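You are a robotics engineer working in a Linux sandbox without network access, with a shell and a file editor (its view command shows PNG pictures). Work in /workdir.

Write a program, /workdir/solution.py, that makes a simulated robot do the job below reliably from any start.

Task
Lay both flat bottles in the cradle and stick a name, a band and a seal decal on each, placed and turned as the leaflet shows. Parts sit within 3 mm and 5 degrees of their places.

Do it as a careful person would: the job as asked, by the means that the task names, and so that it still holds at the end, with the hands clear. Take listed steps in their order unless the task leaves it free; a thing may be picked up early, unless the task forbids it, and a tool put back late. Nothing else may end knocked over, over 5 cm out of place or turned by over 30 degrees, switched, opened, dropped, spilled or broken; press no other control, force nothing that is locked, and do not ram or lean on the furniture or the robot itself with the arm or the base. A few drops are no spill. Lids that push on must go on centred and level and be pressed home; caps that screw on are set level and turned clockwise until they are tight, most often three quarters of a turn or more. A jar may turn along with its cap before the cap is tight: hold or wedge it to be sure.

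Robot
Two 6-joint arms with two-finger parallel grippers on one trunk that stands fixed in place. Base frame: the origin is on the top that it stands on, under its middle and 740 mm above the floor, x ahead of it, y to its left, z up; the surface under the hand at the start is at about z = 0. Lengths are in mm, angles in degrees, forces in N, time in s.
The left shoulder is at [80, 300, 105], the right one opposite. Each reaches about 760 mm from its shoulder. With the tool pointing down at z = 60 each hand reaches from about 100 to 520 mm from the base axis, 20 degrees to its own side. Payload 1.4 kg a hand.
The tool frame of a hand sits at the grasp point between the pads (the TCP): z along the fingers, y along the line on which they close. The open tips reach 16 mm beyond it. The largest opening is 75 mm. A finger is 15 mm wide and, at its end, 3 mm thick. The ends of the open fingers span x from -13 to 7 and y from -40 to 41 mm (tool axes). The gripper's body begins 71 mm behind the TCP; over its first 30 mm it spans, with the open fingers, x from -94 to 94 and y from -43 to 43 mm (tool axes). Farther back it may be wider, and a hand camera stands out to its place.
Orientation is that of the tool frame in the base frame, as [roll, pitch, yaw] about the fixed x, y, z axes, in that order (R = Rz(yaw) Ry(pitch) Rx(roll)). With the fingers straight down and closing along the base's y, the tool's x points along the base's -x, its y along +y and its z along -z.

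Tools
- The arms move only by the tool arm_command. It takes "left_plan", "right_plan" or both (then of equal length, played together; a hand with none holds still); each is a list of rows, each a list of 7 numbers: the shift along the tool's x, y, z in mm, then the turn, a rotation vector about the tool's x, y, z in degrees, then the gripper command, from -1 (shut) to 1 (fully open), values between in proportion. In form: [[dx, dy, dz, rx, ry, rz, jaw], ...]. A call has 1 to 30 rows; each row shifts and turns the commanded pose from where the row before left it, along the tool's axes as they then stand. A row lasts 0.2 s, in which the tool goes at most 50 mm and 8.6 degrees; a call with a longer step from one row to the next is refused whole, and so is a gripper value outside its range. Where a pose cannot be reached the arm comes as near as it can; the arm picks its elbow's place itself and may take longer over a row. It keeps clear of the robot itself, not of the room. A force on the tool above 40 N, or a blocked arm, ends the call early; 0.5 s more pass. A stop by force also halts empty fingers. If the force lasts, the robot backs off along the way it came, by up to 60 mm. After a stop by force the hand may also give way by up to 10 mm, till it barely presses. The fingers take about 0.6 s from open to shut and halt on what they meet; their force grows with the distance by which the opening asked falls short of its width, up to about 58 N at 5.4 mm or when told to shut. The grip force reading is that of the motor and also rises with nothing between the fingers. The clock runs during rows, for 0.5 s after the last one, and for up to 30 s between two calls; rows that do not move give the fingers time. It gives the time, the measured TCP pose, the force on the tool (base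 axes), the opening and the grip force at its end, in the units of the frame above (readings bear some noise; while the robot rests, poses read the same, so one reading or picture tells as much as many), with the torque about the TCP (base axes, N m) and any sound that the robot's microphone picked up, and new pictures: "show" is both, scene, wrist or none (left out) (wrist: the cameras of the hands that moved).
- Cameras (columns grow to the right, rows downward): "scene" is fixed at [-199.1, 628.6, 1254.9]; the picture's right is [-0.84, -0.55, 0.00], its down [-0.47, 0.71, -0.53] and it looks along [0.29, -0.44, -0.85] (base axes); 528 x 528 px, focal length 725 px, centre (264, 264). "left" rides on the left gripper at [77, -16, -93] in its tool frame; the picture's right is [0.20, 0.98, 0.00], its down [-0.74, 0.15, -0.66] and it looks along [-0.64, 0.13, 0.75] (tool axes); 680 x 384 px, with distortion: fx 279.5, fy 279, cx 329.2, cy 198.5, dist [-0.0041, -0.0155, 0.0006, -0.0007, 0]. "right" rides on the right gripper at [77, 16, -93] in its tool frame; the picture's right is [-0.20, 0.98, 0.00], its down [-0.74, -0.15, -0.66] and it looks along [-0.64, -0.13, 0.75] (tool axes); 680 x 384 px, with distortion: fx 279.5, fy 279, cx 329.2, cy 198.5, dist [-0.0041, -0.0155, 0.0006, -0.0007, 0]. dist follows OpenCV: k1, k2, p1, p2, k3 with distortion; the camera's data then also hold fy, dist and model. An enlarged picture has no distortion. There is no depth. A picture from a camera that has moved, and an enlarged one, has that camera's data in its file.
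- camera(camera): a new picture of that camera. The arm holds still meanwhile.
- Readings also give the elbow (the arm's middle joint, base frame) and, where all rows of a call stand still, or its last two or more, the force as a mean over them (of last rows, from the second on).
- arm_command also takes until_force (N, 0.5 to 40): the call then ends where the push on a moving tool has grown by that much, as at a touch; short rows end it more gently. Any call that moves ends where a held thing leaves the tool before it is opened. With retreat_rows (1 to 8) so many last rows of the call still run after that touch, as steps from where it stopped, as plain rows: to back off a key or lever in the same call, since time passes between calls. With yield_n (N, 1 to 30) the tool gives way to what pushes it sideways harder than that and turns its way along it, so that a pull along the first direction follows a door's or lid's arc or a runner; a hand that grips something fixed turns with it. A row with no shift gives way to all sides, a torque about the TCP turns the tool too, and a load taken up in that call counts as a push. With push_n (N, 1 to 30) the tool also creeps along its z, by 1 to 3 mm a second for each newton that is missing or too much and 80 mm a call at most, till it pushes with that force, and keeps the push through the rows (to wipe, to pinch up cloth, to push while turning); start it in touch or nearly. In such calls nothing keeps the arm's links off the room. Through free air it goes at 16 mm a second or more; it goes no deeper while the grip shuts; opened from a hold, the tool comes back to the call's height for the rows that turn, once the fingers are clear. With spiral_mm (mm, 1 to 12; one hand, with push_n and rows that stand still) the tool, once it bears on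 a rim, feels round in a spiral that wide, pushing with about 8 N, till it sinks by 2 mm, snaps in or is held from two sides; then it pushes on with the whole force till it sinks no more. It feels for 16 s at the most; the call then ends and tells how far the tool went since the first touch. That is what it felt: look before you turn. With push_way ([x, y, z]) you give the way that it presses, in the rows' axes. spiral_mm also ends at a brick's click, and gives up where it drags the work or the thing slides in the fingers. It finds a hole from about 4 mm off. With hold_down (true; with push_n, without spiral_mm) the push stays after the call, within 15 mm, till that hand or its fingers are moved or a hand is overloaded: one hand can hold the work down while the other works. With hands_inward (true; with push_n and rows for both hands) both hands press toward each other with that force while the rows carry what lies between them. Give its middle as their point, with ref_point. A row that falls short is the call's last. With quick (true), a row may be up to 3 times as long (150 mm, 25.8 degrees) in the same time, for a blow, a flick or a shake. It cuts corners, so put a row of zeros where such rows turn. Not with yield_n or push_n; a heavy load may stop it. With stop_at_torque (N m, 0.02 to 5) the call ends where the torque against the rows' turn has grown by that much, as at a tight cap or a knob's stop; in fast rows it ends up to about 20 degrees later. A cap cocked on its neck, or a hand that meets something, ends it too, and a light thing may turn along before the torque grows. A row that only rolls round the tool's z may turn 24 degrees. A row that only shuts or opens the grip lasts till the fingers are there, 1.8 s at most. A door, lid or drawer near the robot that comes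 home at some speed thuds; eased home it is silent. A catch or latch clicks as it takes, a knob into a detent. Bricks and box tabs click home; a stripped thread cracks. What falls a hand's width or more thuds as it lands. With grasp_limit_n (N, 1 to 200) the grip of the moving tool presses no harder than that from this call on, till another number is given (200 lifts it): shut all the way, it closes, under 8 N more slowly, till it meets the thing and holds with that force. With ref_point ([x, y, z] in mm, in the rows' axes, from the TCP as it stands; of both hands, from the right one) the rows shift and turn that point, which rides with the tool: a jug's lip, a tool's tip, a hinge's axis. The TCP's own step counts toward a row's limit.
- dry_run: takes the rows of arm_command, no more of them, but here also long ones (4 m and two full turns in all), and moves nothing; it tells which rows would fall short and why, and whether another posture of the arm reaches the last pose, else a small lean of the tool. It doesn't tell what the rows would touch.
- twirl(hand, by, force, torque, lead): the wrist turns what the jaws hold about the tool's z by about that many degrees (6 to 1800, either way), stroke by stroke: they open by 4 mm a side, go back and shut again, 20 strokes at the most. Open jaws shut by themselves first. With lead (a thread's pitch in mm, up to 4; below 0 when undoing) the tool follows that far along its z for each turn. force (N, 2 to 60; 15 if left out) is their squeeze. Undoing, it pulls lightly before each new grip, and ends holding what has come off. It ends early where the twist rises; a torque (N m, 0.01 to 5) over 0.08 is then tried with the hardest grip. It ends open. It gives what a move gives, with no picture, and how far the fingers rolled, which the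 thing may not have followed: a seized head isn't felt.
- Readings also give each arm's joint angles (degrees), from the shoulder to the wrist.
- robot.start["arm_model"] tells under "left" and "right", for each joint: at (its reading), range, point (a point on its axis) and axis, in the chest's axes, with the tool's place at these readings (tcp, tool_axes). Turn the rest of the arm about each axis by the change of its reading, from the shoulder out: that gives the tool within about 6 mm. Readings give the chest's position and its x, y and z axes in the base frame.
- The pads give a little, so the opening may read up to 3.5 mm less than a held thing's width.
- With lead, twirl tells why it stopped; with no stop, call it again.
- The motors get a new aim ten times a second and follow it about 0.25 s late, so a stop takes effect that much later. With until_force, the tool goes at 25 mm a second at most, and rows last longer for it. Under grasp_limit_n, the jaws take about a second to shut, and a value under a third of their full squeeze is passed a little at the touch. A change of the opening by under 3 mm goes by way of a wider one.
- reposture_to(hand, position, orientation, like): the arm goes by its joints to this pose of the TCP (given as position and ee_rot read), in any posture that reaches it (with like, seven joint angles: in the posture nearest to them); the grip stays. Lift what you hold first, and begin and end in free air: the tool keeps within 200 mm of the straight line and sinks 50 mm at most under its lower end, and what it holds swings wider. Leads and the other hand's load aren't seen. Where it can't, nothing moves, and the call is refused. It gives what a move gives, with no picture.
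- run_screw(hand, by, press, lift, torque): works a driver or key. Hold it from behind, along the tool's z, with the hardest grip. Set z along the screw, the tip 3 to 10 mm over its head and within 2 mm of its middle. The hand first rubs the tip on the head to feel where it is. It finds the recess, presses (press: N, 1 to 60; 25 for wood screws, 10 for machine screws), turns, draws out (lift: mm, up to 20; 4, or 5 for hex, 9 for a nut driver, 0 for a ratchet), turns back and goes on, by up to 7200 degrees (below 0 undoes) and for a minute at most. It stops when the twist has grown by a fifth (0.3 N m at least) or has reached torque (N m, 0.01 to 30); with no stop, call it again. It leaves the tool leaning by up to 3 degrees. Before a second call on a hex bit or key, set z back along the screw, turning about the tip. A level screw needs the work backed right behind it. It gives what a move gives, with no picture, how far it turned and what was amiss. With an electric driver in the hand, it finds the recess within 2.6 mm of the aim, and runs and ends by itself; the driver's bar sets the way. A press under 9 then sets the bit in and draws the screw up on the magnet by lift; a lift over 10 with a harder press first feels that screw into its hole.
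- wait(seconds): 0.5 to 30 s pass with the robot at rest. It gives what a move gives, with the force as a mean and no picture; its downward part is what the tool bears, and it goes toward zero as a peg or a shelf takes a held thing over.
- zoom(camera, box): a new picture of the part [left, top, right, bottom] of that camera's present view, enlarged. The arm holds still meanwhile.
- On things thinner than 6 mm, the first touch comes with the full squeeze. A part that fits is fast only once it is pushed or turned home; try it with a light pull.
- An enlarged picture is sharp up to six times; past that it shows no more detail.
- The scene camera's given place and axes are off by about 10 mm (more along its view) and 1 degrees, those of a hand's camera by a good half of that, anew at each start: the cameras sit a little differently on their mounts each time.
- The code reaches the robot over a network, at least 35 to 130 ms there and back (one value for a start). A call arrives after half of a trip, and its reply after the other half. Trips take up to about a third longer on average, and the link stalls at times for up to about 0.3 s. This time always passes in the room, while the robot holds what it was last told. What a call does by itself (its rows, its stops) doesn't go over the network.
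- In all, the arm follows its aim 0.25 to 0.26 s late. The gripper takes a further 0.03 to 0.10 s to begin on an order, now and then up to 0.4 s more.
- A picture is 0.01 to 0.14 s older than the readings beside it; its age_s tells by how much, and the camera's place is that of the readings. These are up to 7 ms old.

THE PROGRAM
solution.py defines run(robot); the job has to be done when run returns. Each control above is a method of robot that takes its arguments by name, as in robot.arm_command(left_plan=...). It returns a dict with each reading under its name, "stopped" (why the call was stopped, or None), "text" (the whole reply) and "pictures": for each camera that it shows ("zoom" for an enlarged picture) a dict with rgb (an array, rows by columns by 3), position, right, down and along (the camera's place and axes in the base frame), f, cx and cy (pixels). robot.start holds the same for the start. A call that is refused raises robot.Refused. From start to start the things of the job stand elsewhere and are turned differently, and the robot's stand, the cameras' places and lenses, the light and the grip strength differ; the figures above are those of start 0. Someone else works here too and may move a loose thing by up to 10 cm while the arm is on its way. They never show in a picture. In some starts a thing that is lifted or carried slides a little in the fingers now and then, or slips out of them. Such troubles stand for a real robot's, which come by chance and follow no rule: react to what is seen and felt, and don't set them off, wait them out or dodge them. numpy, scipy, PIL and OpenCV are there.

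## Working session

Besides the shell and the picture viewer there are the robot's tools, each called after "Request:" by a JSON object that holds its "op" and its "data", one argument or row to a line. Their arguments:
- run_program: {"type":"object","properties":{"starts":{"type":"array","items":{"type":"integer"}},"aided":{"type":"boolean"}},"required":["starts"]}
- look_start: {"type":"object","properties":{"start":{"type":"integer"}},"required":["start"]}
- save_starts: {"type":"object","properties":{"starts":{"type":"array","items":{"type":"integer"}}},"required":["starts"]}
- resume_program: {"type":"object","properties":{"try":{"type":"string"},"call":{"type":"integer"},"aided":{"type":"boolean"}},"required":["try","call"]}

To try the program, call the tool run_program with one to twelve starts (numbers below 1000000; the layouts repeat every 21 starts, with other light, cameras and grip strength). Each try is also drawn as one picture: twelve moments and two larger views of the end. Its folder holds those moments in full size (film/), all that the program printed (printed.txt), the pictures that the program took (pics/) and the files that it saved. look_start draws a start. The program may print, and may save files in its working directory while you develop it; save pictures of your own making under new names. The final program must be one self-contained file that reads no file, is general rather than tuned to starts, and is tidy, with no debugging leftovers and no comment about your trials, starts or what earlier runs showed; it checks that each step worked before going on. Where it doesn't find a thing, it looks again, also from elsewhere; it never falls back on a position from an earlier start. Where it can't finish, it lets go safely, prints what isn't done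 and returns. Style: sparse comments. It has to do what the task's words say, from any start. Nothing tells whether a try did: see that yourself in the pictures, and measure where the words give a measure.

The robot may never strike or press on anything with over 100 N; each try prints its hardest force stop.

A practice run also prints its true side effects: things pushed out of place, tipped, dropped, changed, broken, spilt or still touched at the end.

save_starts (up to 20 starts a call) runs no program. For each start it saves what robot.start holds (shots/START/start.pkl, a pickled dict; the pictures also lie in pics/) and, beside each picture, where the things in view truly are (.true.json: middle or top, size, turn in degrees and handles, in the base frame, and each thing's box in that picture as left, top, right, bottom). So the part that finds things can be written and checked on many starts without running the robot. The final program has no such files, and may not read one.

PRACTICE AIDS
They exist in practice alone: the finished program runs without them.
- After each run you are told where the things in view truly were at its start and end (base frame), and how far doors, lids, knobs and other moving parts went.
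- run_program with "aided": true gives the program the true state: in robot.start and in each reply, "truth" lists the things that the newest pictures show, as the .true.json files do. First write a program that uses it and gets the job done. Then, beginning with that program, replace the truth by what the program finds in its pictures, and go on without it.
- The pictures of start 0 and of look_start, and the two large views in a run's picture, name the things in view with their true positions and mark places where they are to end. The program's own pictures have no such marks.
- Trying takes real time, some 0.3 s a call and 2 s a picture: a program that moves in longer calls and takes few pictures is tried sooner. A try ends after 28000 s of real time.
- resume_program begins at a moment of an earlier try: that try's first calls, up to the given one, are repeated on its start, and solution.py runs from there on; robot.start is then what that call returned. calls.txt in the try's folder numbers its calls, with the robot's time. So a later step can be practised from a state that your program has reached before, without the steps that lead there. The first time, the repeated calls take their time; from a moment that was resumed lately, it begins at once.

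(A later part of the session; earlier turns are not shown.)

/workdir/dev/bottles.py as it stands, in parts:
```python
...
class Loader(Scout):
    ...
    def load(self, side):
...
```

```bash
cd /workdir && cat dev/bottles.py dev/decals.py dev/devtools.py tmp/common.py tmp/exp0.py dev/layouts.py dev/load.py
```

```text
# ---------------------------------------------------------------- the bottles

BOTTLE_BALLS = np.array([(x, y, 17, 19) for x in range(-72, 60, 22) for y in (-13, 13)] + [(75, 0, 17, 16)], float)


class Loader(Scout):
    """Lays the bottles in the cradle."""

    def seat_error(self, side):
        D = inv(self.seat(side)) @ self.belief.thing(("bottle", side))
        return np.r_[D[:3, 3], yaw_of(D)]

    def load(self, side):
        key = ("bottle", side)
        for attempt in range(7):
            try:
                self.locate(key)
                note("seat error", side, self.seat_error(side))
                if (np.abs(self.seat_error(side)) < (1.6 if attempt < 4 else 2.5, 2, 1, 2)).all():
                    return
                options = self.choose_grasp(key, self.seat(side))
                if not options:
                    raise Trouble("no grasp fits")
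                grasp = options[0][1]
                note("grasp", options[0])
                self.take_bottle(key, grasp)
                self.put_bottle(key, grasp.hand, lambda: self.seat(side))
            except Trouble as trouble:
                note("TROUBLE", trouble)
                self.free_hands()
        raise Trouble("the %s bottle doesn't lie in the cradle" % side)

    def take_bottle(self, key, grasp):
        h, held = grasp.hand, ("held", grasp.hand)

        def goal(z=0.0):
            return shifted(self.grasp_pose(self.belief.thing(key), grasp), z=z)

        self.park(OTHER[h])
        self.grip(h, 75)
        self.travel_to(h, goal(HOVER))
        for height in (HOVER, HOVER, 0):
            self.reach(h, goal(height), 6, 1.5, 3)
            if not self.confirm(self.shoot(h), key):
                raise Trouble("the bottle isn't where it was")
        if self.reach(h, goal(), 4, 1.5, 4) > 4:
            raise Trouble("the hand doesn't get down to the bottle")
        self.grip(h, 0, grasp_limit_n=200)
        if not 52 < self.opening(h) < 61:
            raise Trouble("the bottle wasn't grasped")
        seen, aimed = inv(self.tool(h)) @ self.belief.thing(key), inv(self.grasp_pose(np.eye(4), grasp))
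        x, _, z = (inv(aimed) @ seen)[:3, 3]
        self.belief.rest[held] = aimed @ pose(None, (x, 0, z))
        self.belief.set(held, (1.5, 0.4, 1.5, 0.6, 1.5, 0.6))
        self.belief.rest[key] = 0.0
        self.belief.forget(key)
        self.holding[h] = key, np.c_[apply(self.belief.thing(held), BOTTLE_BALLS[:, :3]), BOTTLE_BALLS[:, 3]]
        if not self.glide(h, [shifted(self.tool(h), z=HOVER)], 8):
            raise Trouble("the bottle couldn't be lifted")
        self.check_hold(h)

    def check_hold(self, h):
        """Looks where the bottle sits in the fingers, and where the hand is."""
        view, held = self.shoot(h), ("held", h)
        for slide in (0.5, 4, 10):
            if self.opening(h) < 50:
                break
            self.belief.loosen(held, (slide, 0.05, slide, 0.05, slide, 0.05))
            if held in self.update(view)[0]:
                note("held", self.belief.x[self.belief.at[held]])
                self.holding[h][1][:, :3] = apply(self.belief.thing(held), BOTTLE_BALLS[:, :3])
                return
        raise Trouble("the bottle isn't held as it should be")

    def put_bottle(self, key, h, place):
        held = ("held", h)

        def goal(x, z):
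            return place() @ pose(None, (x, 0, z)) @ inv(self.belief.thing(held))

        self.travel_to(h, goal(3, HOVER))
        for x, z, tol in ((3, HOVER - 10, 2), (3, 22, 0.9), (1, 3, 0.9)):
            self.check_hold(h)
            self.reach(h, goal(x, z), 4, tol, 5)
        self.check_hold(h)
        self.reach(h, goal(0, 0), 2, 0.8, 5)
        B, T = self.belief, self.tool(h) @ self.belief.thing(held)
        self.grip(h, 75)
        del self.holding[h]
        B.forget(held)
        B.set(key, (1.5, 1.5, 1), (T[0, 3], T[1, 3], yaw_of(T)))
        B.rest[key] = float(place()[2, 3])
        self.glide(h, [shifted(self.tool(h), z=HOVER)], 8)

    def free_hands(self):
        """Lets go and rises from wherever a step has failed."""
        for h in SIDE:
            if h in self.holding:
                self.grip(h, 75)
                del self.holding[h]
                self.belief.forget(("held", h))
            for _ in range(6):
                if self.space(h).clearance(self.q(h)) > 15:
                    break
                try:
                    self.glide(h, [shifted(self.tool(h), z=12)], 6)
                except Trouble:
                    break


# ---------------------------------------------------------------- the decals

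class Labeller(Loader):
    """Peels the decals off their feeders and sticks them on."""

    def __init__(self, robot):
        super().__init__(robot)
        self.prints = {}

    def close_up(self, h, T, kind, margin=12):
        return self.shoot(h, patch(T, DECALS[kind].length / 2 + margin, DECALS[kind].width / 2 + margin, 0))

    def learn(self, decal):
        key, places = ("feeder", self.slots[decal][0]), []
        for _ in range(3):
            h = self.locate(key, away=places).stance.hand
            view = self.close_up(h, self.on_feeder(decal), decal[0], 22)
            self.update(view, [key])
            look = Print(decal[0], view, inv(self.belief.camera(view)) @ self.on_feeder(decal))
            note("print", decal, round(look.quality, 1))
            if decal not in self.prints or look.quality > self.prints[decal].quality:
                self.prints[decal] = look
            if look.quality > 3:
                return
            places.append(view.told[:3, 3])

    def measure(self, h, decal, place, **options):
        view = self.close_up(h, place, decal[0])
        found = self.prints[decal].find(view, inv(self.belief.camera(view)) @ place, **options)
        note("measure", decal, round(found[0], 2), found[1], round(found[2], 1), truth(self, decal[0]))
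        return found

    def peel(self, decal, pinch):
        h, kind, key = pinch.hand, decal[0], ("feeder", self.slots[decal][0])
        gap, way = scoop_path(kind, pinch.pick, pinch.skew)

        def at(tip, opening=gap):
            return pinch_pose(fold_frame(self.on_feeder(decal), kind), pinch, pinch.pick, *tip, opening)

        self.park(OTHER[h])
        self.grip(h, gap)
        self.travel_to(h, at(way[0] + 22 * ray(pinch.pick) + (0, 10)))
        for tip in (way[0] + 22 * ray(pinch.pick), way[0]):
            if not self.confirm(self.shoot(h), key):
                raise Trouble("the feeder isn't where it was")
            self.reach(h, at(tip), 4, 1.2, 4)
        self.update(self.shoot(h))
        self.settle(h, at(way[0]))
        self.spy("before", decal, h)
        self.glide(h, [at(way[1])], 2)
        self.spy("touch", decal, h)
        self.glide(h, [at(tip) for tip in way[2:5]], 2)
        self.spy("half", decal, h)
        self.glide(h, [at(tip) for tip in way[5:]], 2)
        self.settle(h, at(way[-1]), 1.2, 3)
        self.spy("up", decal, h)
        gaps = list(np.linspace(gap, 0, int(gap / 4) + 2)[1:])
        self.glide(h, [at(way[-1], g) for g in gaps], gaps=gaps)
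        self.grip(h, 0)
        self.spy("shut", decal, h)
        arc = [tip + way[-1] - fold_path(kind, pinch.pick)[0] for tip in fold_path(kind, pinch.pick)]
        self.glide(h, [at(tip, 0) for tip in arc[1:] + [arc[-1] + (0, 20)]], 3)
        self.spy("peeled", decal, h)
        score, _, _ = self.measure(h, decal, self.on_feeder(decal))
        if score > 0.5:
            raise Trouble("the decal stayed on the feeder")
        out = inv(at((0, 0), 0))[:3, :3] @ self.on_feeder(decal)[:3, :3] @ rot("y", pinch.pick)[:, 0]
        self.holding[h] = decal, np.array([(*(TIP + out * s), 13) for s in np.arange(8, DECALS[kind].length - 12, 12)])
        del self.slots[decal]

    def lay(self, decal, pinch, place):
        h, kind, pitch, d = pinch.hand, decal[0], pinch.lay, DECALS[decal[0]]
        arc, aim = [tip + (0, 2) for tip in fold_path(kind, pitch)], np.eye(4)
        lead = max(0.0, (pitch - 55) / 5)

        def at(tip, opening=0.0):
            return pinch_pose(fold_frame(place() @ aim, kind), pinch, pitch, *tip, opening)

        self.travel_to(h, at(arc[-1] + (lead, 22)))
        for z in (8, 1):
            self.update(self.shoot(h))
            self.reach(h, at(arc[-1] + (lead, z)), 4, 1.2, 4)
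        self.spy("over", decal, h)
        down = [tip + (lead * k / 6, -k / 3) for k, tip in enumerate(arc)][::-1]
        self.glide(h, [at(tip) for tip in down[:4]], 2.5)
        self.spy("bent", decal, h)
        self.glide(h, [at(tip) for tip in down[4:]], 2.5)
        self.settle(h, at(arc[0]))
        for attempt in range(7):
            self.update(self.shoot(h))
            self.spy("down", decal, h)
            score, (x, y, turn), height = self.measure(h, decal, place(), held=True)
            if score < 0.4:
                raise Trouble("the decal isn't seen under the fingers")
            if math.hypot(x, y) < 0.7 + 0.12 * attempt and abs(turn) < 1.2 + 0.2 * attempt:
                break
            stand = inv(place()) @ self.tool(h) @ inv(inv(place() @ aim) @ at(arc[0]))
            aim = inv(flat_pose(x, y, turn)) @ flat_pose(*stand[:2, 3], yaw_of(stand))
            self.settle(h, at(arc[0]), 0.6, 5)
        start = inv(fold_frame(place() @ aim, kind)) @ self.tool(h)
        tip = apply(start, TIP)[[0, 2]]
        self.glide(h, [at(tip, g) for g in (5, 10)], gaps=[5, 10])
        self.spy("open", decal, h)
        back = np.array([-d.flap - 5, tip[1]])
        self.glide(h, [at(back, 10)], 2)
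        self.spy("off", decal, h)
        del self.holding[h]
        self.glide(h, [at(back + (0, 25), 10)], 5)
        self.update(self.shoot(h))
        self.measure(h, decal, place())

    def spy(self, *a):
        pass


_log = []
_ctr = [None]


def note(*a):
    if __name__ == "builtins" or globals().get("OFFLINE"):
        return print(*a)
    with open("log.txt", "a") as f:
        print(_ctr[0].n if _ctr[0] else "", *a, file=f)
    if str(a[0]).startswith("TROUBLE"):
        print(_ctr[0].n if _ctr[0] else "", *a)


def overlay(E, v, reach=3):
    B = E.belief
    im = v.rgb[..., ::-1].copy()
    for s, p, n, uv in B.contours(v, [s for k in E.things(v.stance.hand) for s in E.solids(k)], B.x):
        off, st = find_edges(colour_map(v, s.colour), uv, n, reach, s.least)
        for u, o, t in zip(uv, off, st):
            cv2.circle(im, tuple((u * 16).round().astype(int)), 14, (0, 255, 0) if t > 0 and abs(o) < 1.1 else (0, 255, 255) if t > 0 else (255, 0, 255), -1, cv2.LINE_AA, 4)
    return im


def keep(name, rgb):
    import os
    os.makedirs("ov", exist_ok=True)
    cv2.imwrite("ov/%03d%s.jpg" % (_ctr[0].n if _ctr[0] else 0, name), np.clip(rgb, 0, 255).astype(np.uint8)[..., ::-1] if rgb.ndim == 3 else np.clip(rgb, 0, 255).astype(np.uint8))


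def _update(self, view, keys=None, _f=Eyes.update):
    out = _f(self, view, keys)
    if _ctr[0]:
        keep("", overlay(self, view)[..., ::-1])
    return out


Eyes.update = _update


def dump(name, obj):
    import pickle

    class P(pickle.Pickler):
        def persistent_id(self, o):
            return o.__name__ if isinstance(o, type) and o in (Belief, View, Stance, globals().get("Pinch"), globals().get("Grasp"), globals().get("Print")) else None
    with open(name + ".pkl", "wb") as f:
        P(f).dump(obj)


def undump(path):
    import pickle

    class U(pickle.Unpickler):
        def persistent_load(self, n):
            return globals()[n]
    return U(open(path, "rb")).load()


class Counter:
    def __init__(self, robot, n=0):
        self._r, self.n, self.truth = robot, n, {}
        _ctr[0] = self

    def __getattr__(self, k):
        a = getattr(self._r, k)
        if k in ("start", "Refused"):
            return a

        def f(**kw):
            self.n += 1
            r = a(**kw)
            self.truth = r.get("truth") or self.truth
            return r
        return f


def checkpoint(job, name):
    job.reply = job.robot.wait(seconds=0.5)
    d = {k: v for k, v in job.__dict__.items() if k not in ("robot", "reply")}
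    dump(name, (job.robot.n, d))
    print("CHECKPOINT", name, job.robot.n, "t", job.reply["t"])


def restore(cls, robot, path):
    n, d = undump(path)
    job = cls.__new__(cls)
    job.__dict__.update(d)
    job.robot, job.reply = Counter(robot, n), robot.start
    return job


def truth(job, word):
    return [(t["name"][:10], t["centre"], t["yaw"], t["tilt"]) for t in job.robot.truth if word in t["name"] and "carton" not in t["name"]]


np.set_printoptions(precision=2, suppress=True, linewidth=170)
class Dev(Labeller):
    def spy(self,tag,decal,h):
        v=self.shoot(h,apply(self.tool(h),[TIP+(i,j,k) for i in (-30,30) for j in (-25,25) for k in (-15,30)]))
        t=[x for x in truth(self,decal[0])]; p=self.tool(h)[:3,3]; t=min(t,key=lambda x:np.linalg.norm(np.array(x[1])-p)) if t else None
        keep('spy_'+tag,v.rgb); note('spy',tag,t and (np.array(t[1]).astype(int).tolist(),t[2],t[3]),'gap',self.opening(h),'tip',apply(self.tool(h),TIP).round(1),'F',self.reply[h+'_ft_force'])
def run(robot):
    J=Dev(Counter(robot)); out=[]
    for h in SIDE: J.follow(h,[J.cmd[h],np.array([J.cmd[h][0],-12,93,83,90,0])])
    J.follow('right',[J.cmd['right'],PARK])
    h='left'; J.follow(h,[J.cmd[h],PARK])
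    P=Pinch(h,0,0,0,0)
    q0=inverse(h,pinch_pose(flat_pose(100,20,-90,150),P,50,0,0,0)); J.travel(h,q0)
    def rec(tag): out.append((tag,J.cmd[h]-q0,np.delete(np.array(J.reply[h+'_joint angles']),2)-q0,inverse(h,read_pose(J.reply,h))-q0,J.reply['t']))
    for k in range(12): J.send(h,[q0]*2); rec('zero')
    for k in range(12): J.send(h,[q0+0.003*(k%2)]*2); rec('tiny')
    for k in range(12): J.send(h,[q0+0.1,q0]); rec('forth')
    for k in range(12): J.send(h,[q0+0.003*(k%2)]); rec('tiny1')
    for d in list(np.arange(0,2.01,0.1))+list(np.arange(1.9,-.01,-0.1))+[1,0,1,0,1,0]:
        J.cmd[h]=q0+d; J.resync(h); rec('repo')
    dump('fr',out)
import json
import functools
@functools.cache
def layout(s):
    T={}
    for c in ['scene','left','right']:
        for t in json.load(open(f'/workdir/shots/{s}/pics/000_{c}.true.json'))['things']:
            T[(t['name'],tuple(t['centre']))]=t
    L={'y0':{2:-60}.get(s)}
    for (n,c),t in T.items():
        if n=='decal squeegee': L['y0']=c[1]
    for (n,c),t in T.items():
        h='left' if c[1]>L['y0'] else 'right'
        if n=='decal feeder': L['feeder',h]=(c[0],c[1],t['yaw']+90)
        if n=='flat red bottle': L['bottle',h]=(c[0],c[1],t['yaw']+90)
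        if n=='leaflet': L['leaflet']=(c[0],c[1],t['yaw']+90)
        for k in ('name','band','seal'):
            if n.endswith(k+' decal'): L[k,h]=c[:2]
    return L
import sys,os
def load(*names):
    g={"OFFLINE":1}
    exec(compile('\n'.join(open(f'/workdir/dev/{n}.py').read() for n in names),'sol','exec'),g)
    g['np'].set_printoptions(precision=2,suppress=True,linewidth=170)
    return g
```

View /workdir/start0/pics/000_scene.png

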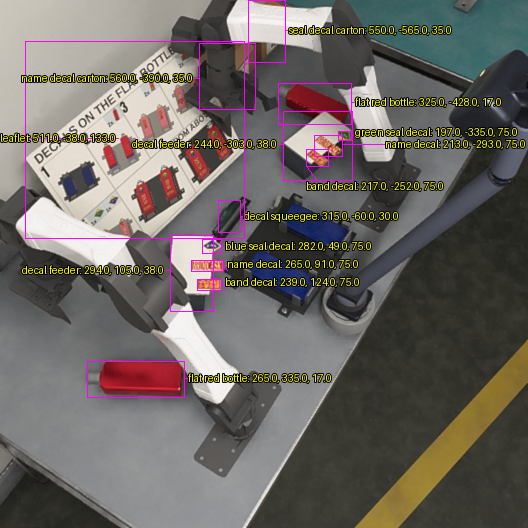

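```bash
cd /workdir && ls runs && ls runs/031_start4 runs/031_start4/ov | head -120; cat tmp/g.py; cat tmp/exp_pinch.py | head -80
```

```text
002_start1
003_start8
004_start3
005_start18
006_start11
007_start11
008_start11
008_start4
009_start11
010_start4
011_start4
012_start4
013_start4
014_start4
015_start4
016_start4
017_start4
018_start4
019_start4
020_start4
021_start4
022_start4
023_start4
024_start1
024_start12
024_start15
024_start4
024_start7
025_start4
026_start7
027_start7
028_start7
028_start8
029_start21
029_start22
029_start24
029_start26
029_start30
029_start32
029_start33
029_start37
029_start39
029_start40
030_start4
030_start9
031_start4
032_start4
033_start12
033_start4
034_start12
034_start4
035_start12
036_start12
runs/031_start4:
band0.pkl
band1.pkl
band2.pkl
bottles.pkl
calls.txt
film
film.png
log.txt
name0.pkl
name1.pkl
name2.pkl
ov
pics
printed.txt
seal0.pkl
seal1.pkl
solution.py
survey.pkl

runs/031_start4/ov:
014.jpg
023.jpg
025.jpg
027.jpg
030.jpg
032.jpg
035.jpg
037.jpg
041.jpg
043.jpg
046.jpg
050.jpg
052.jpg
057.jpg
064.jpg
071.jpg
077.jpg
080.jpg
084.jpg
087.jpg
089.jpg
100.jpg
102.jpg
104.jpg
108.jpg
111.jpg
113.jpg
117.jpg
119.jpg
121.jpg
125.jpg
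131.jpg
141.jpg
144.jpg
145.jpg
145print.jpg
150.jpg
156.jpg
162.jpg
170spy_before.jpg
172spy_touch.jpg
174spy_half.jpg
179spy_up.jpg
182spy_shut.jpg
184spy_peeled.jpg
188.jpg
194.jpg
200spy_over.jpg
202spy_bent.jpg
212.jpg
213spy_down.jpg
214match.jpg
220.jpg
221spy_down.jpg
222match.jpg
228.jpg
229spy_down.jpg
230match.jpg
236.jpg
237spy_down.jpg
238match.jpg
244.jpg
245spy_down.jpg
246match.jpg
252.jpg
253spy_down.jpg
254match.jpg
260.jpg
261spy_down.jpg
262match.jpg
269spy_open.jpg
271spy_off.jpg
273.jpg
277.jpg
278.jpg
278print.jpg
282.jpg
287.jpg
293.jpg
302spy_before.jpg
304spy_touch.jpg
306spy_half.jpg
311spy_up.jpg
314spy_shut.jpg
316spy_peeled.jpg
320.jpg
324.jpg
328spy_over.jpg
330spy_bent.jpg
340.jpg
341spy_down.jpg
342match.jpg
348.jpg
349spy_down.jpg
350match.jpg
352spy_open.jpg
354spy_off.jpg
356.jpg
360.jpg
import sys,cv2,numpy as np,glob
# g.py cols scale files...
n=int(sys.argv[1]); sc=float(sys.argv[2]); fs=sys.argv[3:]
ims=[cv2.resize(cv2.imread(f),None,fx=sc,fy=sc,interpolation=cv2.INTER_AREA if sc<1 else cv2.INTER_CUBIC) for f in fs]
h=max(i.shape[0] for i in ims); w=max(i.shape[1] for i in ims); P=[]
for f,i in zip(fs,ims):
    c=np.zeros((h,w,3),np.uint8); c[:i.shape[0],:i.shape[1]]=i
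    cv2.putText(c,f.split('/')[-1][:-4],(3,14),0,0.5,(0,255,255),1); P.append(c)
while len(P)%n: P.append(np.zeros((h,w,3),np.uint8))
cv2.imwrite('/workdir/tmp/a.png',np.vstack([np.hstack(P[k:k+n]) for k in range(0,len(P),n)]))
def run(robot):
    np.set_printoptions(precision=2,suppress=True,linewidth=170)
    rig=Rig(robot); load_state(rig,'/workdir/runs/010_start4/s1.pkl'); B=rig.belief
    h,o='left','right'
    F=B.thing(('feeder',h)); al=55
    P=lambda x,z,a=al: tip_pose(F,x,3,z,a)
    for T in (P(-75,95),P(-52,75)): print(B.joints(h,T),rig.space(h,20).clearance(B.joints(h,T),False))
    rig.send(h,[rig.cmd[h]],gap=22)
    rig.travel(h,B.joints(h,P(-78,95))); rig.look(h)
    tg=apply(F,(-45,3,85))
    rig.travel(o,watch(rig,o,tg,(0.1,1,-0.3),260)); rig.look(o)
    Z=lambda: rig.zoom(o,tg,38)
    rig.line(h,P(-72,76)); rig.settle(h,P(-72,76)); rig.look(h); Z()
    rig.line(h,P(-52,76),mm=5); rig.settle(h,P(-52,76)); Z(); rig.zoom(h,tg-(0,0,10),35)
    save_state(rig,'s2')
    rig.send(h,[rig.cmd[h]],gap=12); Z()
    r=rig.send(h,[rig.cmd[h]],gap=0); Z(); print(r['text'])
    for x,z in ((-49,83),(-42,93),(-32,105),(-25,120),(-25,140)):
        r=rig.line(h,P(x,z),mm=4); print(x,z,apply(inv(F)@rig.tool(h),TIP),r[h+'_ft_force'],r[h+'_finger_gap']); Z()
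    rig.shoot(h)
    save_state(rig,'s3')
```

```bash
cd /workdir && python tmp/g.py 3 0.8 runs/031_start4/ov/{170,172,174,179,182,184,200,202,213,269,271}spy*.jpg runs/031_start4/ov/145print.jpg
```

```text
(no output)
```

View /workdir/tmp/a.png

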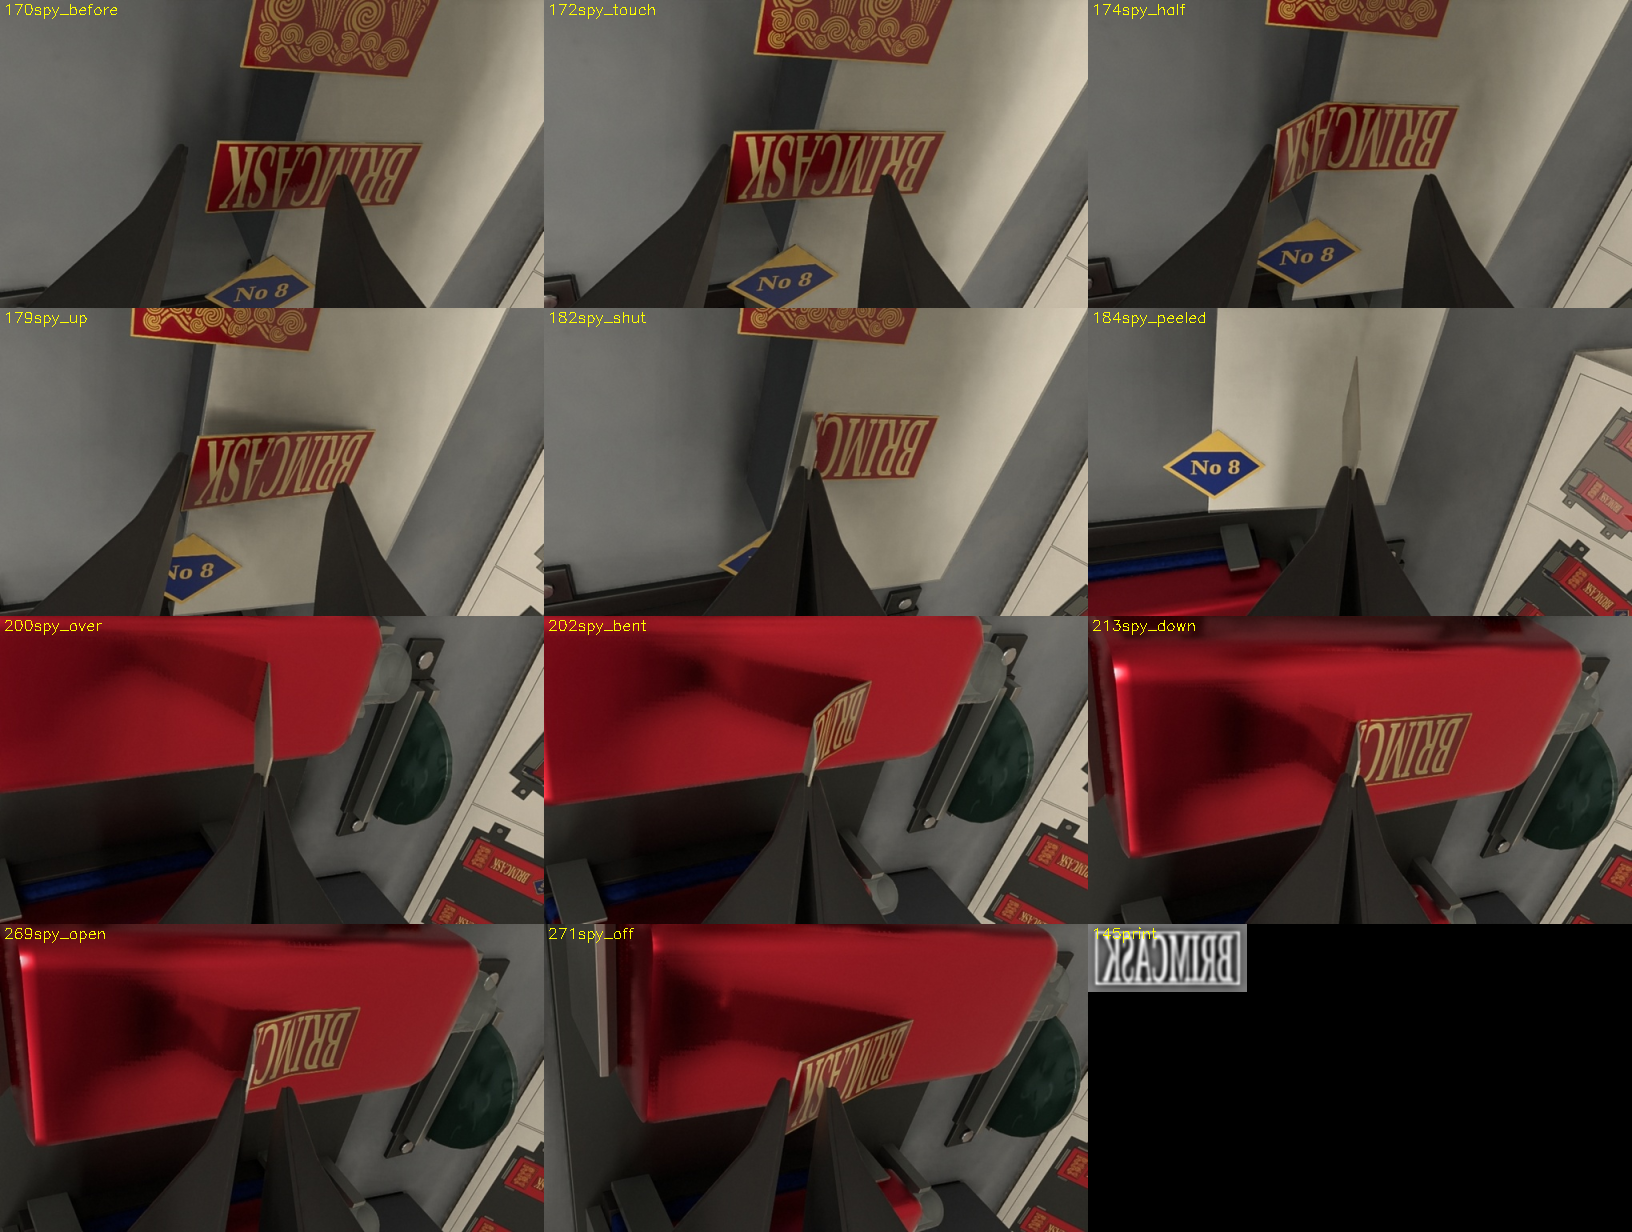

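```bash
cd /workdir && python - <<'E'
import json
d=json.load(open('shots/4/pics/000_scene.true.json'))
print({k:v for k,v in d.items() if k!='things'})
for t in d['things']: print(t)
E
for r in 013 014 015 016 017 018 019 020 021 022 023; do echo "== $r"; tail -c 700 runs/${r}_start4/printed.txt; done
```

```text
{'time_s': 0.0}
{'name': 'flat red bottle', 'centre': [314.0, 345.0, 17.0], 'size': [58.0, 34.0, 174.0], 'yaw': -78.0, 'tilt': 90, 'foot_top_z': [0.0, 34.0], 'box': [57, 377, 161, 440]}
{'name': 'band decal', 'centre': [194.0, 223.0, 75.0], 'size': [44.0, 22.0, 0.0], 'yaw': -4.0, 'tilt': 0, 'foot_top_z': [75.0, 76.0], 'box': [202, 360, 217, 375]}
{'name': 'name decal', 'centre': [197.0, 182.0, 75.0], 'size': [22.0, 60.0, 0.0], 'yaw': -94.0, 'tilt': 0, 'foot_top_z': [75.0, 76.0], 'box': [197, 334, 233, 362]}
{'name': 'blue seal decal', 'centre': [187.0, 138.0, 75.0], 'size': [38.0, 32.0, 0.0], 'yaw': -4.0, 'tilt': 0, 'foot_top_z': [75.0, 76.0], 'box': [226, 324, 243, 337]}
{'name': 'flat red bottle', 'centre': [270.0, -455.0, 17.0], 'size': [58.0, 34.0, 174.0], 'yaw': -71.0, 'tilt': 90, 'foot_top_z': [0.0, 34.0], 'box': [309, 120, 376, 153]}
{'name': 'band decal', 'centre': [266.0, -183.0, 75.0], 'size': [44.0, 22.0, 0.0], 'yaw': -7.0, 'tilt': 0, 'foot_top_z': [75.0, 76.0], 'box': [278, 185, 301, 201]}
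{'name': 'name decal', 'centre': [267.0, -225.0, 75.0], 'size': [22.0, 60.0, 0.0], 'yaw': -97.0, 'tilt': 0, 'foot_top_z': [75.0, 76.0], 'box': [285, 171, 314, 190]}
{'name': 'green seal decal', 'centre': [255.0, -269.0, 75.0], 'size': [38.0, 32.0, 0.0], 'yaw': -7.0, 'tilt': 0, 'foot_top_z': [75.0, 76.0], 'box': [307, 165, 322, 174]}
{'name': 'decal feeder', 'centre': [299.0, -232.0, 38.0], 'size': [132.0, 81.0, 75.0], 'yaw': -97.0, 'tilt': 0, 'foot_top_z': [0.0, 75.0], 'box': [253, 147, 322, 219]}
{'name': 'name decal carton', 'centre': [560.0, -390.0, 35.0], 'size': [160.0, 110.0, 70.0], 'yaw': -87.0, 'tilt': 0, 'foot_top_z': [0.0, 70.0], 'box': [205, 67, 263, 137]}
{'name': 'decal feeder', 'centre': [229.0, 176.0, 38.0], 'size': [132.0, 81.0, 75.0], 'yaw': -94.0, 'tilt': 0, 'foot_top_z': [0.0, 75.0], 'box': [187, 298, 244, 367]}
{'name': 'leaflet', 'centre': [512.0, -58.0, 133.0], 'size': [420.0, 193.0, 265.0], 'yaw': -87.0, 'tilt': 0, 'foot_top_z': [0.0, 265.0], 'box': [33, 42, 248, 297]}
{'name': 'decal squeegee', 'centre': [315.0, -60.0, 30.0], 'size': [80.0, 5.0, 50.0], 'yaw': -90.0, 'tilt': 0, 'foot_top_z': [5.0, 55.0], 'box': [226, 224, 249, 257]}
{'name': 'seal decal carton', 'centre': [550.0, -565.0, 35.0], 'size': [130.0, 100.0, 70.0], 'yaw': -95.0, 'tilt': 0, 'foot_top_z': [0.0, 70.0], 'box': [262, 36, 299, 83]}
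== 013
look left {'cradle': [17, 57], ('feeder', 'left'): [161, 207]} 2.7 [0.5 0.3 0.1]
look right {('feeder', 'left'): [116, 149]} 0.5 [0.3 0.  0.2]
  settle 3 [ 0.5 -0.5 -0.3]
look left {'cradle': [20, 40], ('feeder', 'left'): [161, 222]} 0.7 [0.1 0.1 0.2]
== 014
  settle 2 [-0.4 -0.   0.1]
35.9 0.1 [-0.7, 0.9, -0.8]
  settle 2 [-0.2 -0.1 -0.4]
35.9 1.0 [-2.1, 1.4, -0.6]
  settle 2 [-0.1  0.4 -0.1]
35.9 0.1 [0.4, 0.1, 0.2]
  settle 2 [ 0.2 -1.3  0.9]
17.8 0.1 [-0.1, 0.3, -0.6]
  settle 2 [ 0.1 -1.3  0.3]
0.0 48.8 [0.4, 0.4, -0.5]
-49 85 [-49.37   3.43  83.56] [-1.4, 0.7, -0.8] 0.0
-42 95 [-41.13   3.74  92.86] [-0.3, 0.1, -1.3] 0.0
-32 105 [-31.6    4.52 103.4 ] [-0.8, 0.4, -0.4] 0.0
-22 115 [-21.62   3.51 113.62] [-0.9, 1.0, -0.2] 0.0
-22 135 [-20.8    4.83 133.32] [-0.9, 0.1, -0.5] 0.0
== 015
look right {'cradle': [45, 188], ('feeder', 'left'): [33, 51]} 1.0 [-0.5 -0.3 -0.7]
look left {'cradle': [167, 358], ('feeder', 'right'): [0, 13]} 1.3 [-0.4  0.3 -0.5]
  settle 1 [ 0.2 -0.   0.4]
[('name decal', [161.0, 7.0, 91.0], -91.0), ('name decal', [267.0, -225.0, 75.0], -97.0)]
  settle 1 [-0.6 -0.6  1.1]
  settle 1 [ 0.4  0.  -0.8]
  settle 1 [-0.1 -0.9  0.2]
  settle 1 [-0.1 -1.2  2.7]
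  settle 1 [ 0.9 -0.9  1.8]
  settle 1 [-0.3 -0.8  1. ]
  settle 1 [-1.2 -1.3  0.1]
== 016
7.0)] [-32.26   0.7   74.66] [-0.2, 2.9, 0.0]
  settle 1 [-0.1 -0.4  0.3]
[([155.0, 8.0, 79.0], -91.0), ([267.0, -225.0, 75.0], -97.0)] [-26.94   0.38  84.72] [-0.7, -0.8, -0.5]
  settle 1 [ 0.2 -0.6 -0.7]
[([158.0, 9.0, 84.0], -91.0), ([267.0, -225.0, 75.0], -97.0)] [-19.21   0.61  95.66] [0.3, -1.1, -0.3]
  settle 1 [ 0.4  0.5 -0.1]
[([165.0, 7.0, 91.0], -90.0), ([267.0, -225.0, 75.0], -97.0)] [ -9.38  -0.5  104.06] [-0.4, 2.0, -0.3]
  settle 1 [-0.6  0.1  0.6]
[([169.0, 8.0, 98.0], -91.0), ([267.0, -225.0, 75.0], -97.0)] [ -4.41  -0.06 111.36] [0.0, 0.5, -0.4]
  settle 1 [0.  0.1 0.5]
[([169.0, 8.0, 108.0], -91.0), ([267.0, -225.0, 75.0], -97.0)] [ -5.02  -0.09 121.47] [-0.4, -0.7, -0.4]
== 017
]
[([167.0, 8.0, 43.0], -90.0), ([156.0, 9.0, 75.0], -90.0)] [-26.79   1.26  77.8 ] [-0.1, 0.4, -0.7]
[([167.0, 8.0, 43.0], -90.0), ([161.0, 9.0, 79.0], -90.0)] [-19.77   0.6   84.59] [-1.0, -0.2, 0.0]
[([167.0, 8.0, 43.0], -90.0), ([169.0, 9.0, 83.0], -90.0)] [-10.01   1.14  91.93] [-0.2, 0.0, 0.3]
[([167.0, 8.0, 43.0], -90.0), ([175.0, 10.0, 84.0], -90.0)] [-1.77  2.5  95.69] [-1.4, -0.2, -0.5]
[([167.0, 8.0, 43.0], -90.0), ([175.0, 9.0, 88.0], -90.0)] [  1.42   1.42 101.18] [0.1, -0.2, -1.1]
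[([167.0, 8.0, 43.0], -90.0), ([177.0, 8.0, 97.0], -90.0)] [  3.38  -0.16 109.81] [0.2, 0.2, -0.7]
[([167.0, 8.0, 43.0], -90.0), ([178.0, 8.0, 107.0], -90.0)] [  4.22  -0.19 120.31] [0.7, -1.1, -0.7]
== 018
e_rot: [151.9, -1.2, 87.4] | left_ft_force: [1.7, 2.0, -0.2] | left_moment: [-0.01, 0.01, 0.0] | left_finger_gap: 0.0
lag [ 1.09  2.67 -0.9   2.16  3.6  -0.3 ] q [ 61.7   21.89  89.2   69.21  69.7  -31.21] {'stopped': None} t: 149.6 | left_position: [123.9, 5.3, 86.5] | left_ee_rot: [151.9, -1.2, 87.4] | left_ft_force: [1.1, 1.7, -1.5] | left_moment: [-0.01, 0.03, 0.02] | left_finger_gap: 0.
lag [ 0.76  0.66 -2.43  4.12  3.7  -0.51] q [ 60.42  19.68  92.17  68.32  69.6  -31.35] {'stopped': None} t: 150.6 | left_position: [123.7, 5.1, 86.4] | left_ee_rot: [151.9, -1.2, 87.3] | left_ft_force: [0.7, 0.7, 0.1] | left_moment: [-0.02, 0.03, -0.02] | left_finger_gap: 0.
  settle 5 [-2.7  5.8  5.5]
== 019
167.0, 8.0, 43.0], -90.0), ([155.0, 9.0, 78.0], -90.0)] [-26.08   1.18  83.14] [-0.8, 0.2, -1.1]
[([167.0, 8.0, 43.0], -90.0), ([160.0, 8.0, 82.0], -90.0)] [-18.78   0.17  91.21] [-0.8, 0.3, -0.5]
[([167.0, 8.0, 43.0], -90.0), ([165.0, 9.0, 85.0], -90.0)] [-11.54   1.28  96.14] [-0.1, -0.1, -1.4]
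[([167.0, 8.0, 43.0], -90.0), ([169.0, 9.0, 88.0], -90.0)] [ -5.18   1.66 101.65] [0.2, -0.6, -1.3]
[([167.0, 8.0, 43.0], -90.0), ([171.0, 9.0, 95.0], -90.0)] [ -2.83   2.04 108.85] [-0.2, 0.6, -0.9]
[([167.0, 8.0, 43.0], -90.0), ([172.0, 8.0, 106.0], -90.0)] [ -1.53   0.74 119.27] [-0.4, 0.3, -0.7]
[([167.0, 8.0, 43.0], -90.0), ([172.0, 7.0, 122.0], -90.0)] [ -1.4    0.31 135.5 ] [-0.1, 0.4, -1.1]
== 020
"](Robot())
  File "solution.py", line 808, in run
    flip_test(rig,'left',flat_pose(167.5,8,0))
    ~~~~~~~~~^^^^^^^^^^^^^^^^^^^^^^^^^^^^^^^^^
  File "solution.py", line 803, in flip_test
    rig.line(h,G(300,a,120)); say(a)
    ~~~~~~~~^^^^^^^^^^^^^^^^
  File "solution.py", line 638, in line
    B = self.aim(h, T)
  File "solution.py", line 633, in aim
    return forward(h, self.belief.joints(h, T))
  File "solution.py", line 74, in forward
    return link_frames(hand, q)[-1]
           ~~~~~~~~~~~^^^^^^^^^
  File "solution.py", line 64, in link_frames
    T1 = pose(rot("z", -s * q[0]), (60, 300 * s, 105))
                            ~^^^
TypeError: 'NoneType' object is not subscriptable
== 021
', (147.0, 8.0, 175.0), (15.0, 1.0, -8.0))] 57.8
150 [('flat red bottle', (314.0, 80.0, 211.0), (-5.0, -1.0, 12.0)), ('name decal', (293.0, 97.0, 217.0), (16.0, 0.0, -6.0))] 57.8
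90 [('flat red bottle', (437.0, 75.0, 421.0), (-6.0, -2.0, 14.0)), ('name decal', (421.0, 85.0, 402.0), (15.0, 0.0, -3.0))] 57.8
40 [('flat red bottle', (307.0, 150.0, 691.0), (-3.0, -3.0, 14.0)), ('name decal', (310.0, 149.0, 664.0), (18.0, -1.0, -3.0))] 57.8
0 [('flat red bottle', (163.0, 233.0, 793.0), (-1.0, 0.0, 11.0)), ('name decal', (181.0, 222.0, 776.0), (20.0, 1.0, -5.0))] 57.8
end [('flat red bottle', (163.0, 233.0, 793.0), (-1.0, 0.0, 11.0)), ('name decal', (181.0, 222.0, 776.0), (20.0, 1.0, -5.0))] 57.8
== 022
[([167.0, 8.0, 43.0], -90.0), ([151.0, 9.0, 70.0], -90.0)] [-34.27   0.82  66.55] [1.2, 1.26, -0.13]
[([167.0, 8.0, 43.0], -90.0), ([147.0, 9.0, 70.0], -91.0)] [-37.69   0.17  66.54] [0.72, 1.1, -0.53]
[([167.0, 8.0, 43.0], -90.0), ([146.0, 8.0, 70.0], -91.0)] [-39.1   -0.12  67.03] [1.06, 1.32, -0.37]
[([167.0, 8.0, 43.0], -90.0), ([146.0, 8.0, 70.0], -91.0)] [-39.07  -0.05  67.45] [2.55, 1.1, -0.67]
[([167.0, 8.0, 43.0], -90.0), ([140.0, 8.0, 70.0], -91.0)] [-44.61  -0.65  67.59] [1.05, 1.31, -0.44]
[([167.0, 8.0, 43.0], -90.0), ([135.0, 7.0, 70.0], -91.0)] [-50.45  -1.42  67.59] [0.97, 1.05, -0.65]
== 023
7   3.38  66.31] [-1.88, 1.36, -0.43] []
press [([167.0, 8.0, 43.0], -90.0), ([146.0, 9.0, 60.0], -90.0)] [-21.43   1.25  61.01] [-1.96, -0.47, 5.87] []
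drag [([167.0, 8.0, 43.0], -90.0), ([146.0, 9.0, 60.0], -90.0)] [-21.35   1.16  60.75] [-2.19, 2.9, 5.47] []
drag [([167.0, 8.0, 43.0], -90.0), ([146.0, 9.0, 60.0], -90.0)] [-20.95   0.88  60.77] [-2.18, 4.36, 5.01] []
drag [([167.0, 8.0, 43.0], -90.0), ([146.0, 9.0, 60.0], -90.0)] [-21.75   0.49  60.68] [-2.09, 5.52, 4.93] []
drag [([167.0, 8.0, 43.0], -90.0), ([146.0, 9.0, 60.0], -90.0)] [-22.13   0.46  60.39] [-1.96, 6.6, 4.84] []
up [([167.0, 8.0, 43.0], -90.0), ([146.0, 9.0, 60.0], -90.0)] [-22.56  -0.7   77.96] [-0.48, 1.04, -0.81] []
```

```bash
cd /workdir && cat tmp/fr3.py; ls runs/036_start12 runs/034_start12; python - <<'E'
import pickle,numpy as np
np.set_printoptions(precision=2,suppress=True,linewidth=170)
out=pickle.load(open('runs/036_start12/fr.pkl','rb'))
for tag,c,r,ik,t in out: print(tag,round(c[0],2),ik-c,t)
E
```

```text
import pickle,glob,numpy as np
np.set_printoptions(precision=2,suppress=True,linewidth=170)
f=sorted(glob.glob('runs/*/fr.pkl'))[-1]; D=pickle.load(open(f,'rb')); print(f)
print('raw-solved std',np.std([x[2]-x[3] for x in D],0))
for tag in ('zero','tiny','forth','tiny1','repo'):
    X=[x for x in D if x[0]==tag]; print(tag)
    for j in ((0,2,4) if tag!='repo' else range(6)): print('  J%d'%(j+1),' '.join('%d'%round(100*(x[2][j]+x[3][j])/2) for x in X))
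runs/034_start12:
calls.txt
film
film.png
fr.pkl
pics
printed.txt
solution.py

runs/036_start12:
calls.txt
film
film.png
fr.pkl
pics
printed.txt
solution.py
zero 0.0 [-0.58  0.05 -0.81  1.45 -0.29  0.14] 17.9
zero 0.0 [-0.58  0.05 -0.78  1.43 -0.29  0.14] 19.0
zero 0.0 [-0.54  0.02 -0.75  1.42 -0.27  0.16] 20.1
zero 0.0 [-0.54  0.02 -0.75  1.42 -0.27  0.16] 21.1
zero 0.0 [-0.54  0.02 -0.73  1.4  -0.27  0.16] 22.2
zero 0.0 [-0.51  0.02 -0.73  1.4  -0.25  0.19] 23.2
zero 0.0 [-0.51  0.02 -0.73  1.4  -0.25  0.19] 24.3
zero 0.0 [-0.51  0.01 -0.7   1.38 -0.25  0.19] 25.3
zero 0.0 [-0.51  0.01 -0.7   1.38 -0.25  0.19] 26.3
zero 0.0 [-0.47  0.01 -0.68  1.36 -0.23  0.22] 27.4
zero 0.0 [-0.47 -0.01 -0.67  1.38 -0.23  0.22] 28.5
zero 0.0 [-0.4  -0.06 -0.63  1.39 -0.18  0.27] 29.5
tiny 0.0 [-0.37 -0.06 -0.63  1.39 -0.16  0.3 ] 30.6
tiny 0.0 [-0.43 -0.04 -0.65  1.28 -0.26  0.17] 31.6
tiny 0.0 [-0.39 -0.08 -0.62  1.09 -0.23  0.2 ] 32.7
tiny 0.0 [-0.4  -0.11 -0.59  1.09 -0.24  0.2 ] 33.7
tiny 0.0 [-0.36 -0.11 -0.56  1.07 -0.21  0.23] 34.8
tiny 0.0 [-0.36 -0.11 -0.57  1.06 -0.21  0.22] 35.8
tiny 0.0 [-0.36 -0.08 -0.57  1.05 -0.21  0.23] 36.9
tiny 0.0 [-0.33 -0.05 -0.55  0.89 -0.19  0.25] 37.9
tiny 0.0 [-0.32 -0.04 -0.55  0.89 -0.19  0.25] 39.0
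tiny 0.0 [-0.4  -0.05 -0.53  0.87 -0.23  0.2 ] 40.1
tiny 0.0 [-0.32 -0.01 -0.48  0.68 -0.18  0.25] 41.1
tiny 0.0 [-0.33 -0.02 -0.46  0.66 -0.19  0.25] 42.2
forth 0.0 [-0.25 -0.04 -0.34  0.77 -0.14  0.31] 43.2
forth 0.0 [-0.28 -0.06 -0.28  0.74 -0.29  0.14] 44.4
forth 0.0 [-0.42 -0.07 -0.26  0.73 -0.23  0.04] 45.4
forth 0.0 [-0.35 -0.04 -0.27  0.71 -0.19  0.1 ] 46.5
forth 0.0 [-0.19 -0.11 -0.21  0.62 -0.22  0.06] 47.6
forth 0.0 [-0.09 -0.09 -0.22  0.6  -0.15  0.14] 48.6
forth 0.0 [-0.09 -0.09 -0.22  0.6  -0.15  0.14] 49.7
forth 0.0 [-0.05 -0.04 -0.24  0.57 -0.13  0.17] 50.7
forth 0.0 [-0.05 -0.04 -0.24  0.57 -0.13  0.17] 51.8
forth 0.0 [-0.05 -0.04 -0.24  0.57 -0.13  0.17] 52.8
forth 0.0 [-0.05 -0.05 -0.2   0.35 -0.13  0.17] 53.9
forth 0.0 [-0.06  0.02 -0.25  0.33 -0.13  0.16] 54.9
tiny1 0.0 [-0.06  0.02 -0.23  0.3  -0.13  0.16] 55.8
tiny1 0.0 [-0.06  0.02 -0.23  0.3  -0.13  0.16] 56.7
tiny1 0.0 [-0.02  0.   -0.24  0.34 -0.1   0.19] 57.5
tiny1 0.0 [-0.06 -0.01 -0.22  0.32 -0.13  0.16] 58.4
tiny1 0.0 [-0.06  0.02 -0.23  0.3  -0.13  0.16] 59.2
tiny1 0.0 [-0.06  0.02 -0.23  0.3  -0.13  0.16] 60.1
tiny1 0.0 [-0.06  0.02 -0.23  0.3  -0.13  0.16] 61.1
tiny1 0.0 [-0.06  0.02 -0.23  0.3  -0.13  0.16] 61.9
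tiny1 0.0 [-0.06  0.02 -0.23  0.3  -0.13  0.16] 62.8
tiny1 0.0 [-0.02  0.02 -0.23  0.3  -0.11  0.19] 63.6
tiny1 0.0 [-0.02  0.02 -0.23  0.3  -0.1   0.19] 64.5
tiny1 0.0 [-0.02  0.02 -0.23  0.3  -0.11  0.19] 65.4
repo 0.0 [-0.02  0.02 -0.23  0.3  -0.1   0.19] 66.2
repo 0.1 [-0.04 -0.08 -0.29  0.17 -0.08  0.09] 67.1
repo 0.2 [-0.02 -0.3  -0.3   0.09 -0.23 -0.08] 67.9
repo 0.3 [-0.2  -0.32 -0.44  0.06 -0.32 -0.16] 68.7
repo 0.4 [-0.22 -0.27 -0.5  -0.02 -0.21 -0.32] 69.6
repo 0.5 [-0.24 -0.37 -0.24 -0.19 -0.33 -0.43] 70.4
repo 0.6 [-0.11 -0.36 -0.13 -0.3  -0.1  -0.12] 71.3
repo 0.7 [-0.29 -0.36 -0.13 -0.4  -0.34 -0.21] 72.1
repo 0.8 [-0.15 -0.44 -0.24 -0.41 -0.26 -0.4 ] 73.0
repo 0.9 [-0.37 -0.13 -0.42 -0.33 -0.42 -0.23] 73.8
repo 1.0 [-0.44 -0.26 -0.44 -0.48 -0.49 -0.3 ] 74.7
repo 1.1 [-0.65 -0.34 -0.46 -0.49 -0.61 -0.41] 75.5
repo 1.2 [-0.42 -0.4  -0.38 -0.51 -0.49 -0.38] 76.4
repo 1.3 [-0.09 -0.04 -0.38 -0.54 -0.01 -0.  ] 77.2
repo 1.4 [-0.05 -0.05 -0.51 -0.6  -0.09 -0.07] 78.1
repo 1.5 [-0.28 -0.21 -0.54 -0.72 -0.27 -0.27] 79.0
repo 1.6 [-0.38 -0.29 -0.37 -0.7  -0.38 -0.36] 79.8
repo 1.7 [ 0.07 -0.21 -0.26 -0.67  0.06 -0.17] 80.7
repo 1.8 [-0.12 -0.35 -0.22 -0.67 -0.15 -0.42] 81.5
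repo 1.9 [-0.14 -0.38 -0.31 -0.75 -0.2  -0.09] 82.3
repo 2.0 [-0.23 -0.2  -0.38 -0.85 -0.14 -0.28] 83.2
repo 1.9 [-0.36 -0.13 -0.22 -0.48 -0.21 -0.22] 84.0
repo 1.8 [-0.19  0.09 -0.23 -0.29 -0.08 -0.06] 84.9
repo 1.7 [ 0.01  0.19 -0.13 -0.19  0.08  0.12] 85.8
repo 1.6 [ 0.04  0.26 -0.02 -0.08  0.14  0.17] 86.6
repo 1.5 [0.11 0.36 0.06 0.04 0.22 0.24] 87.5
repo 1.4 [ 0.09  0.18  0.28 -0.    0.23  0.01] 88.5
repo 1.3 [0.22 0.31 0.32 0.13 0.35 0.13] 89.4
repo 1.2 [0.19 0.37 0.34 0.23 0.22 0.24] 90.4
repo 1.1 [0.26 0.39 0.35 0.41 0.3  0.31] 91.3
repo 1.0 [0.4  0.42 0.48 0.35 0.43 0.43] 92.2
repo 0.9 [0.34 0.5  0.39 0.55 0.33 0.24] 93.0
repo 0.8 [0.25 0.2  0.52 0.51 0.33 0.17] 93.9
repo 0.7 [0.38 0.4  0.5  0.53 0.45 0.29] 94.7
repo 0.6 [0.51 0.39 0.28 0.66 0.64 0.48] 95.5
repo 0.5 [0.57 0.53 0.33 0.67 0.72 0.55] 96.4
repo 0.4 [0.03 0.37 0.45 0.6  0.09 0.15] 97.3
repo 0.3 [0.07 0.32 0.35 0.83 0.15 0.2 ] 98.2
repo 0.2 [0.2  0.44 0.44 0.83 0.28 0.32] 99.0
repo 0.1 [0.22 0.15 0.51 0.35 0.22 0.18] 99.8
repo 0.0 [0.14 0.25 0.56 0.49 0.21 0.14] 100.7
repo 1.0 [-0.32 -0.46 -0.43 -0.4  -0.34 -0.27] 101.5
repo 0.0 [0.07 0.55 0.63 0.42 0.1  0.01] 102.4
repo 1.0 [-0.26 -0.22 -0.48 -0.38 -0.3  -0.22] 103.2
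repo 0.0 [-0.14  0.54  0.52  0.54 -0.34  0.1 ] 104.1
repo 1.0 [-0.35 -0.41 -0.42 -0.45 -0.36 -0.3 ] 105.0
repo 0.0 [0.21 0.54 0.54 0.52 0.19 0.12] 105.8
```

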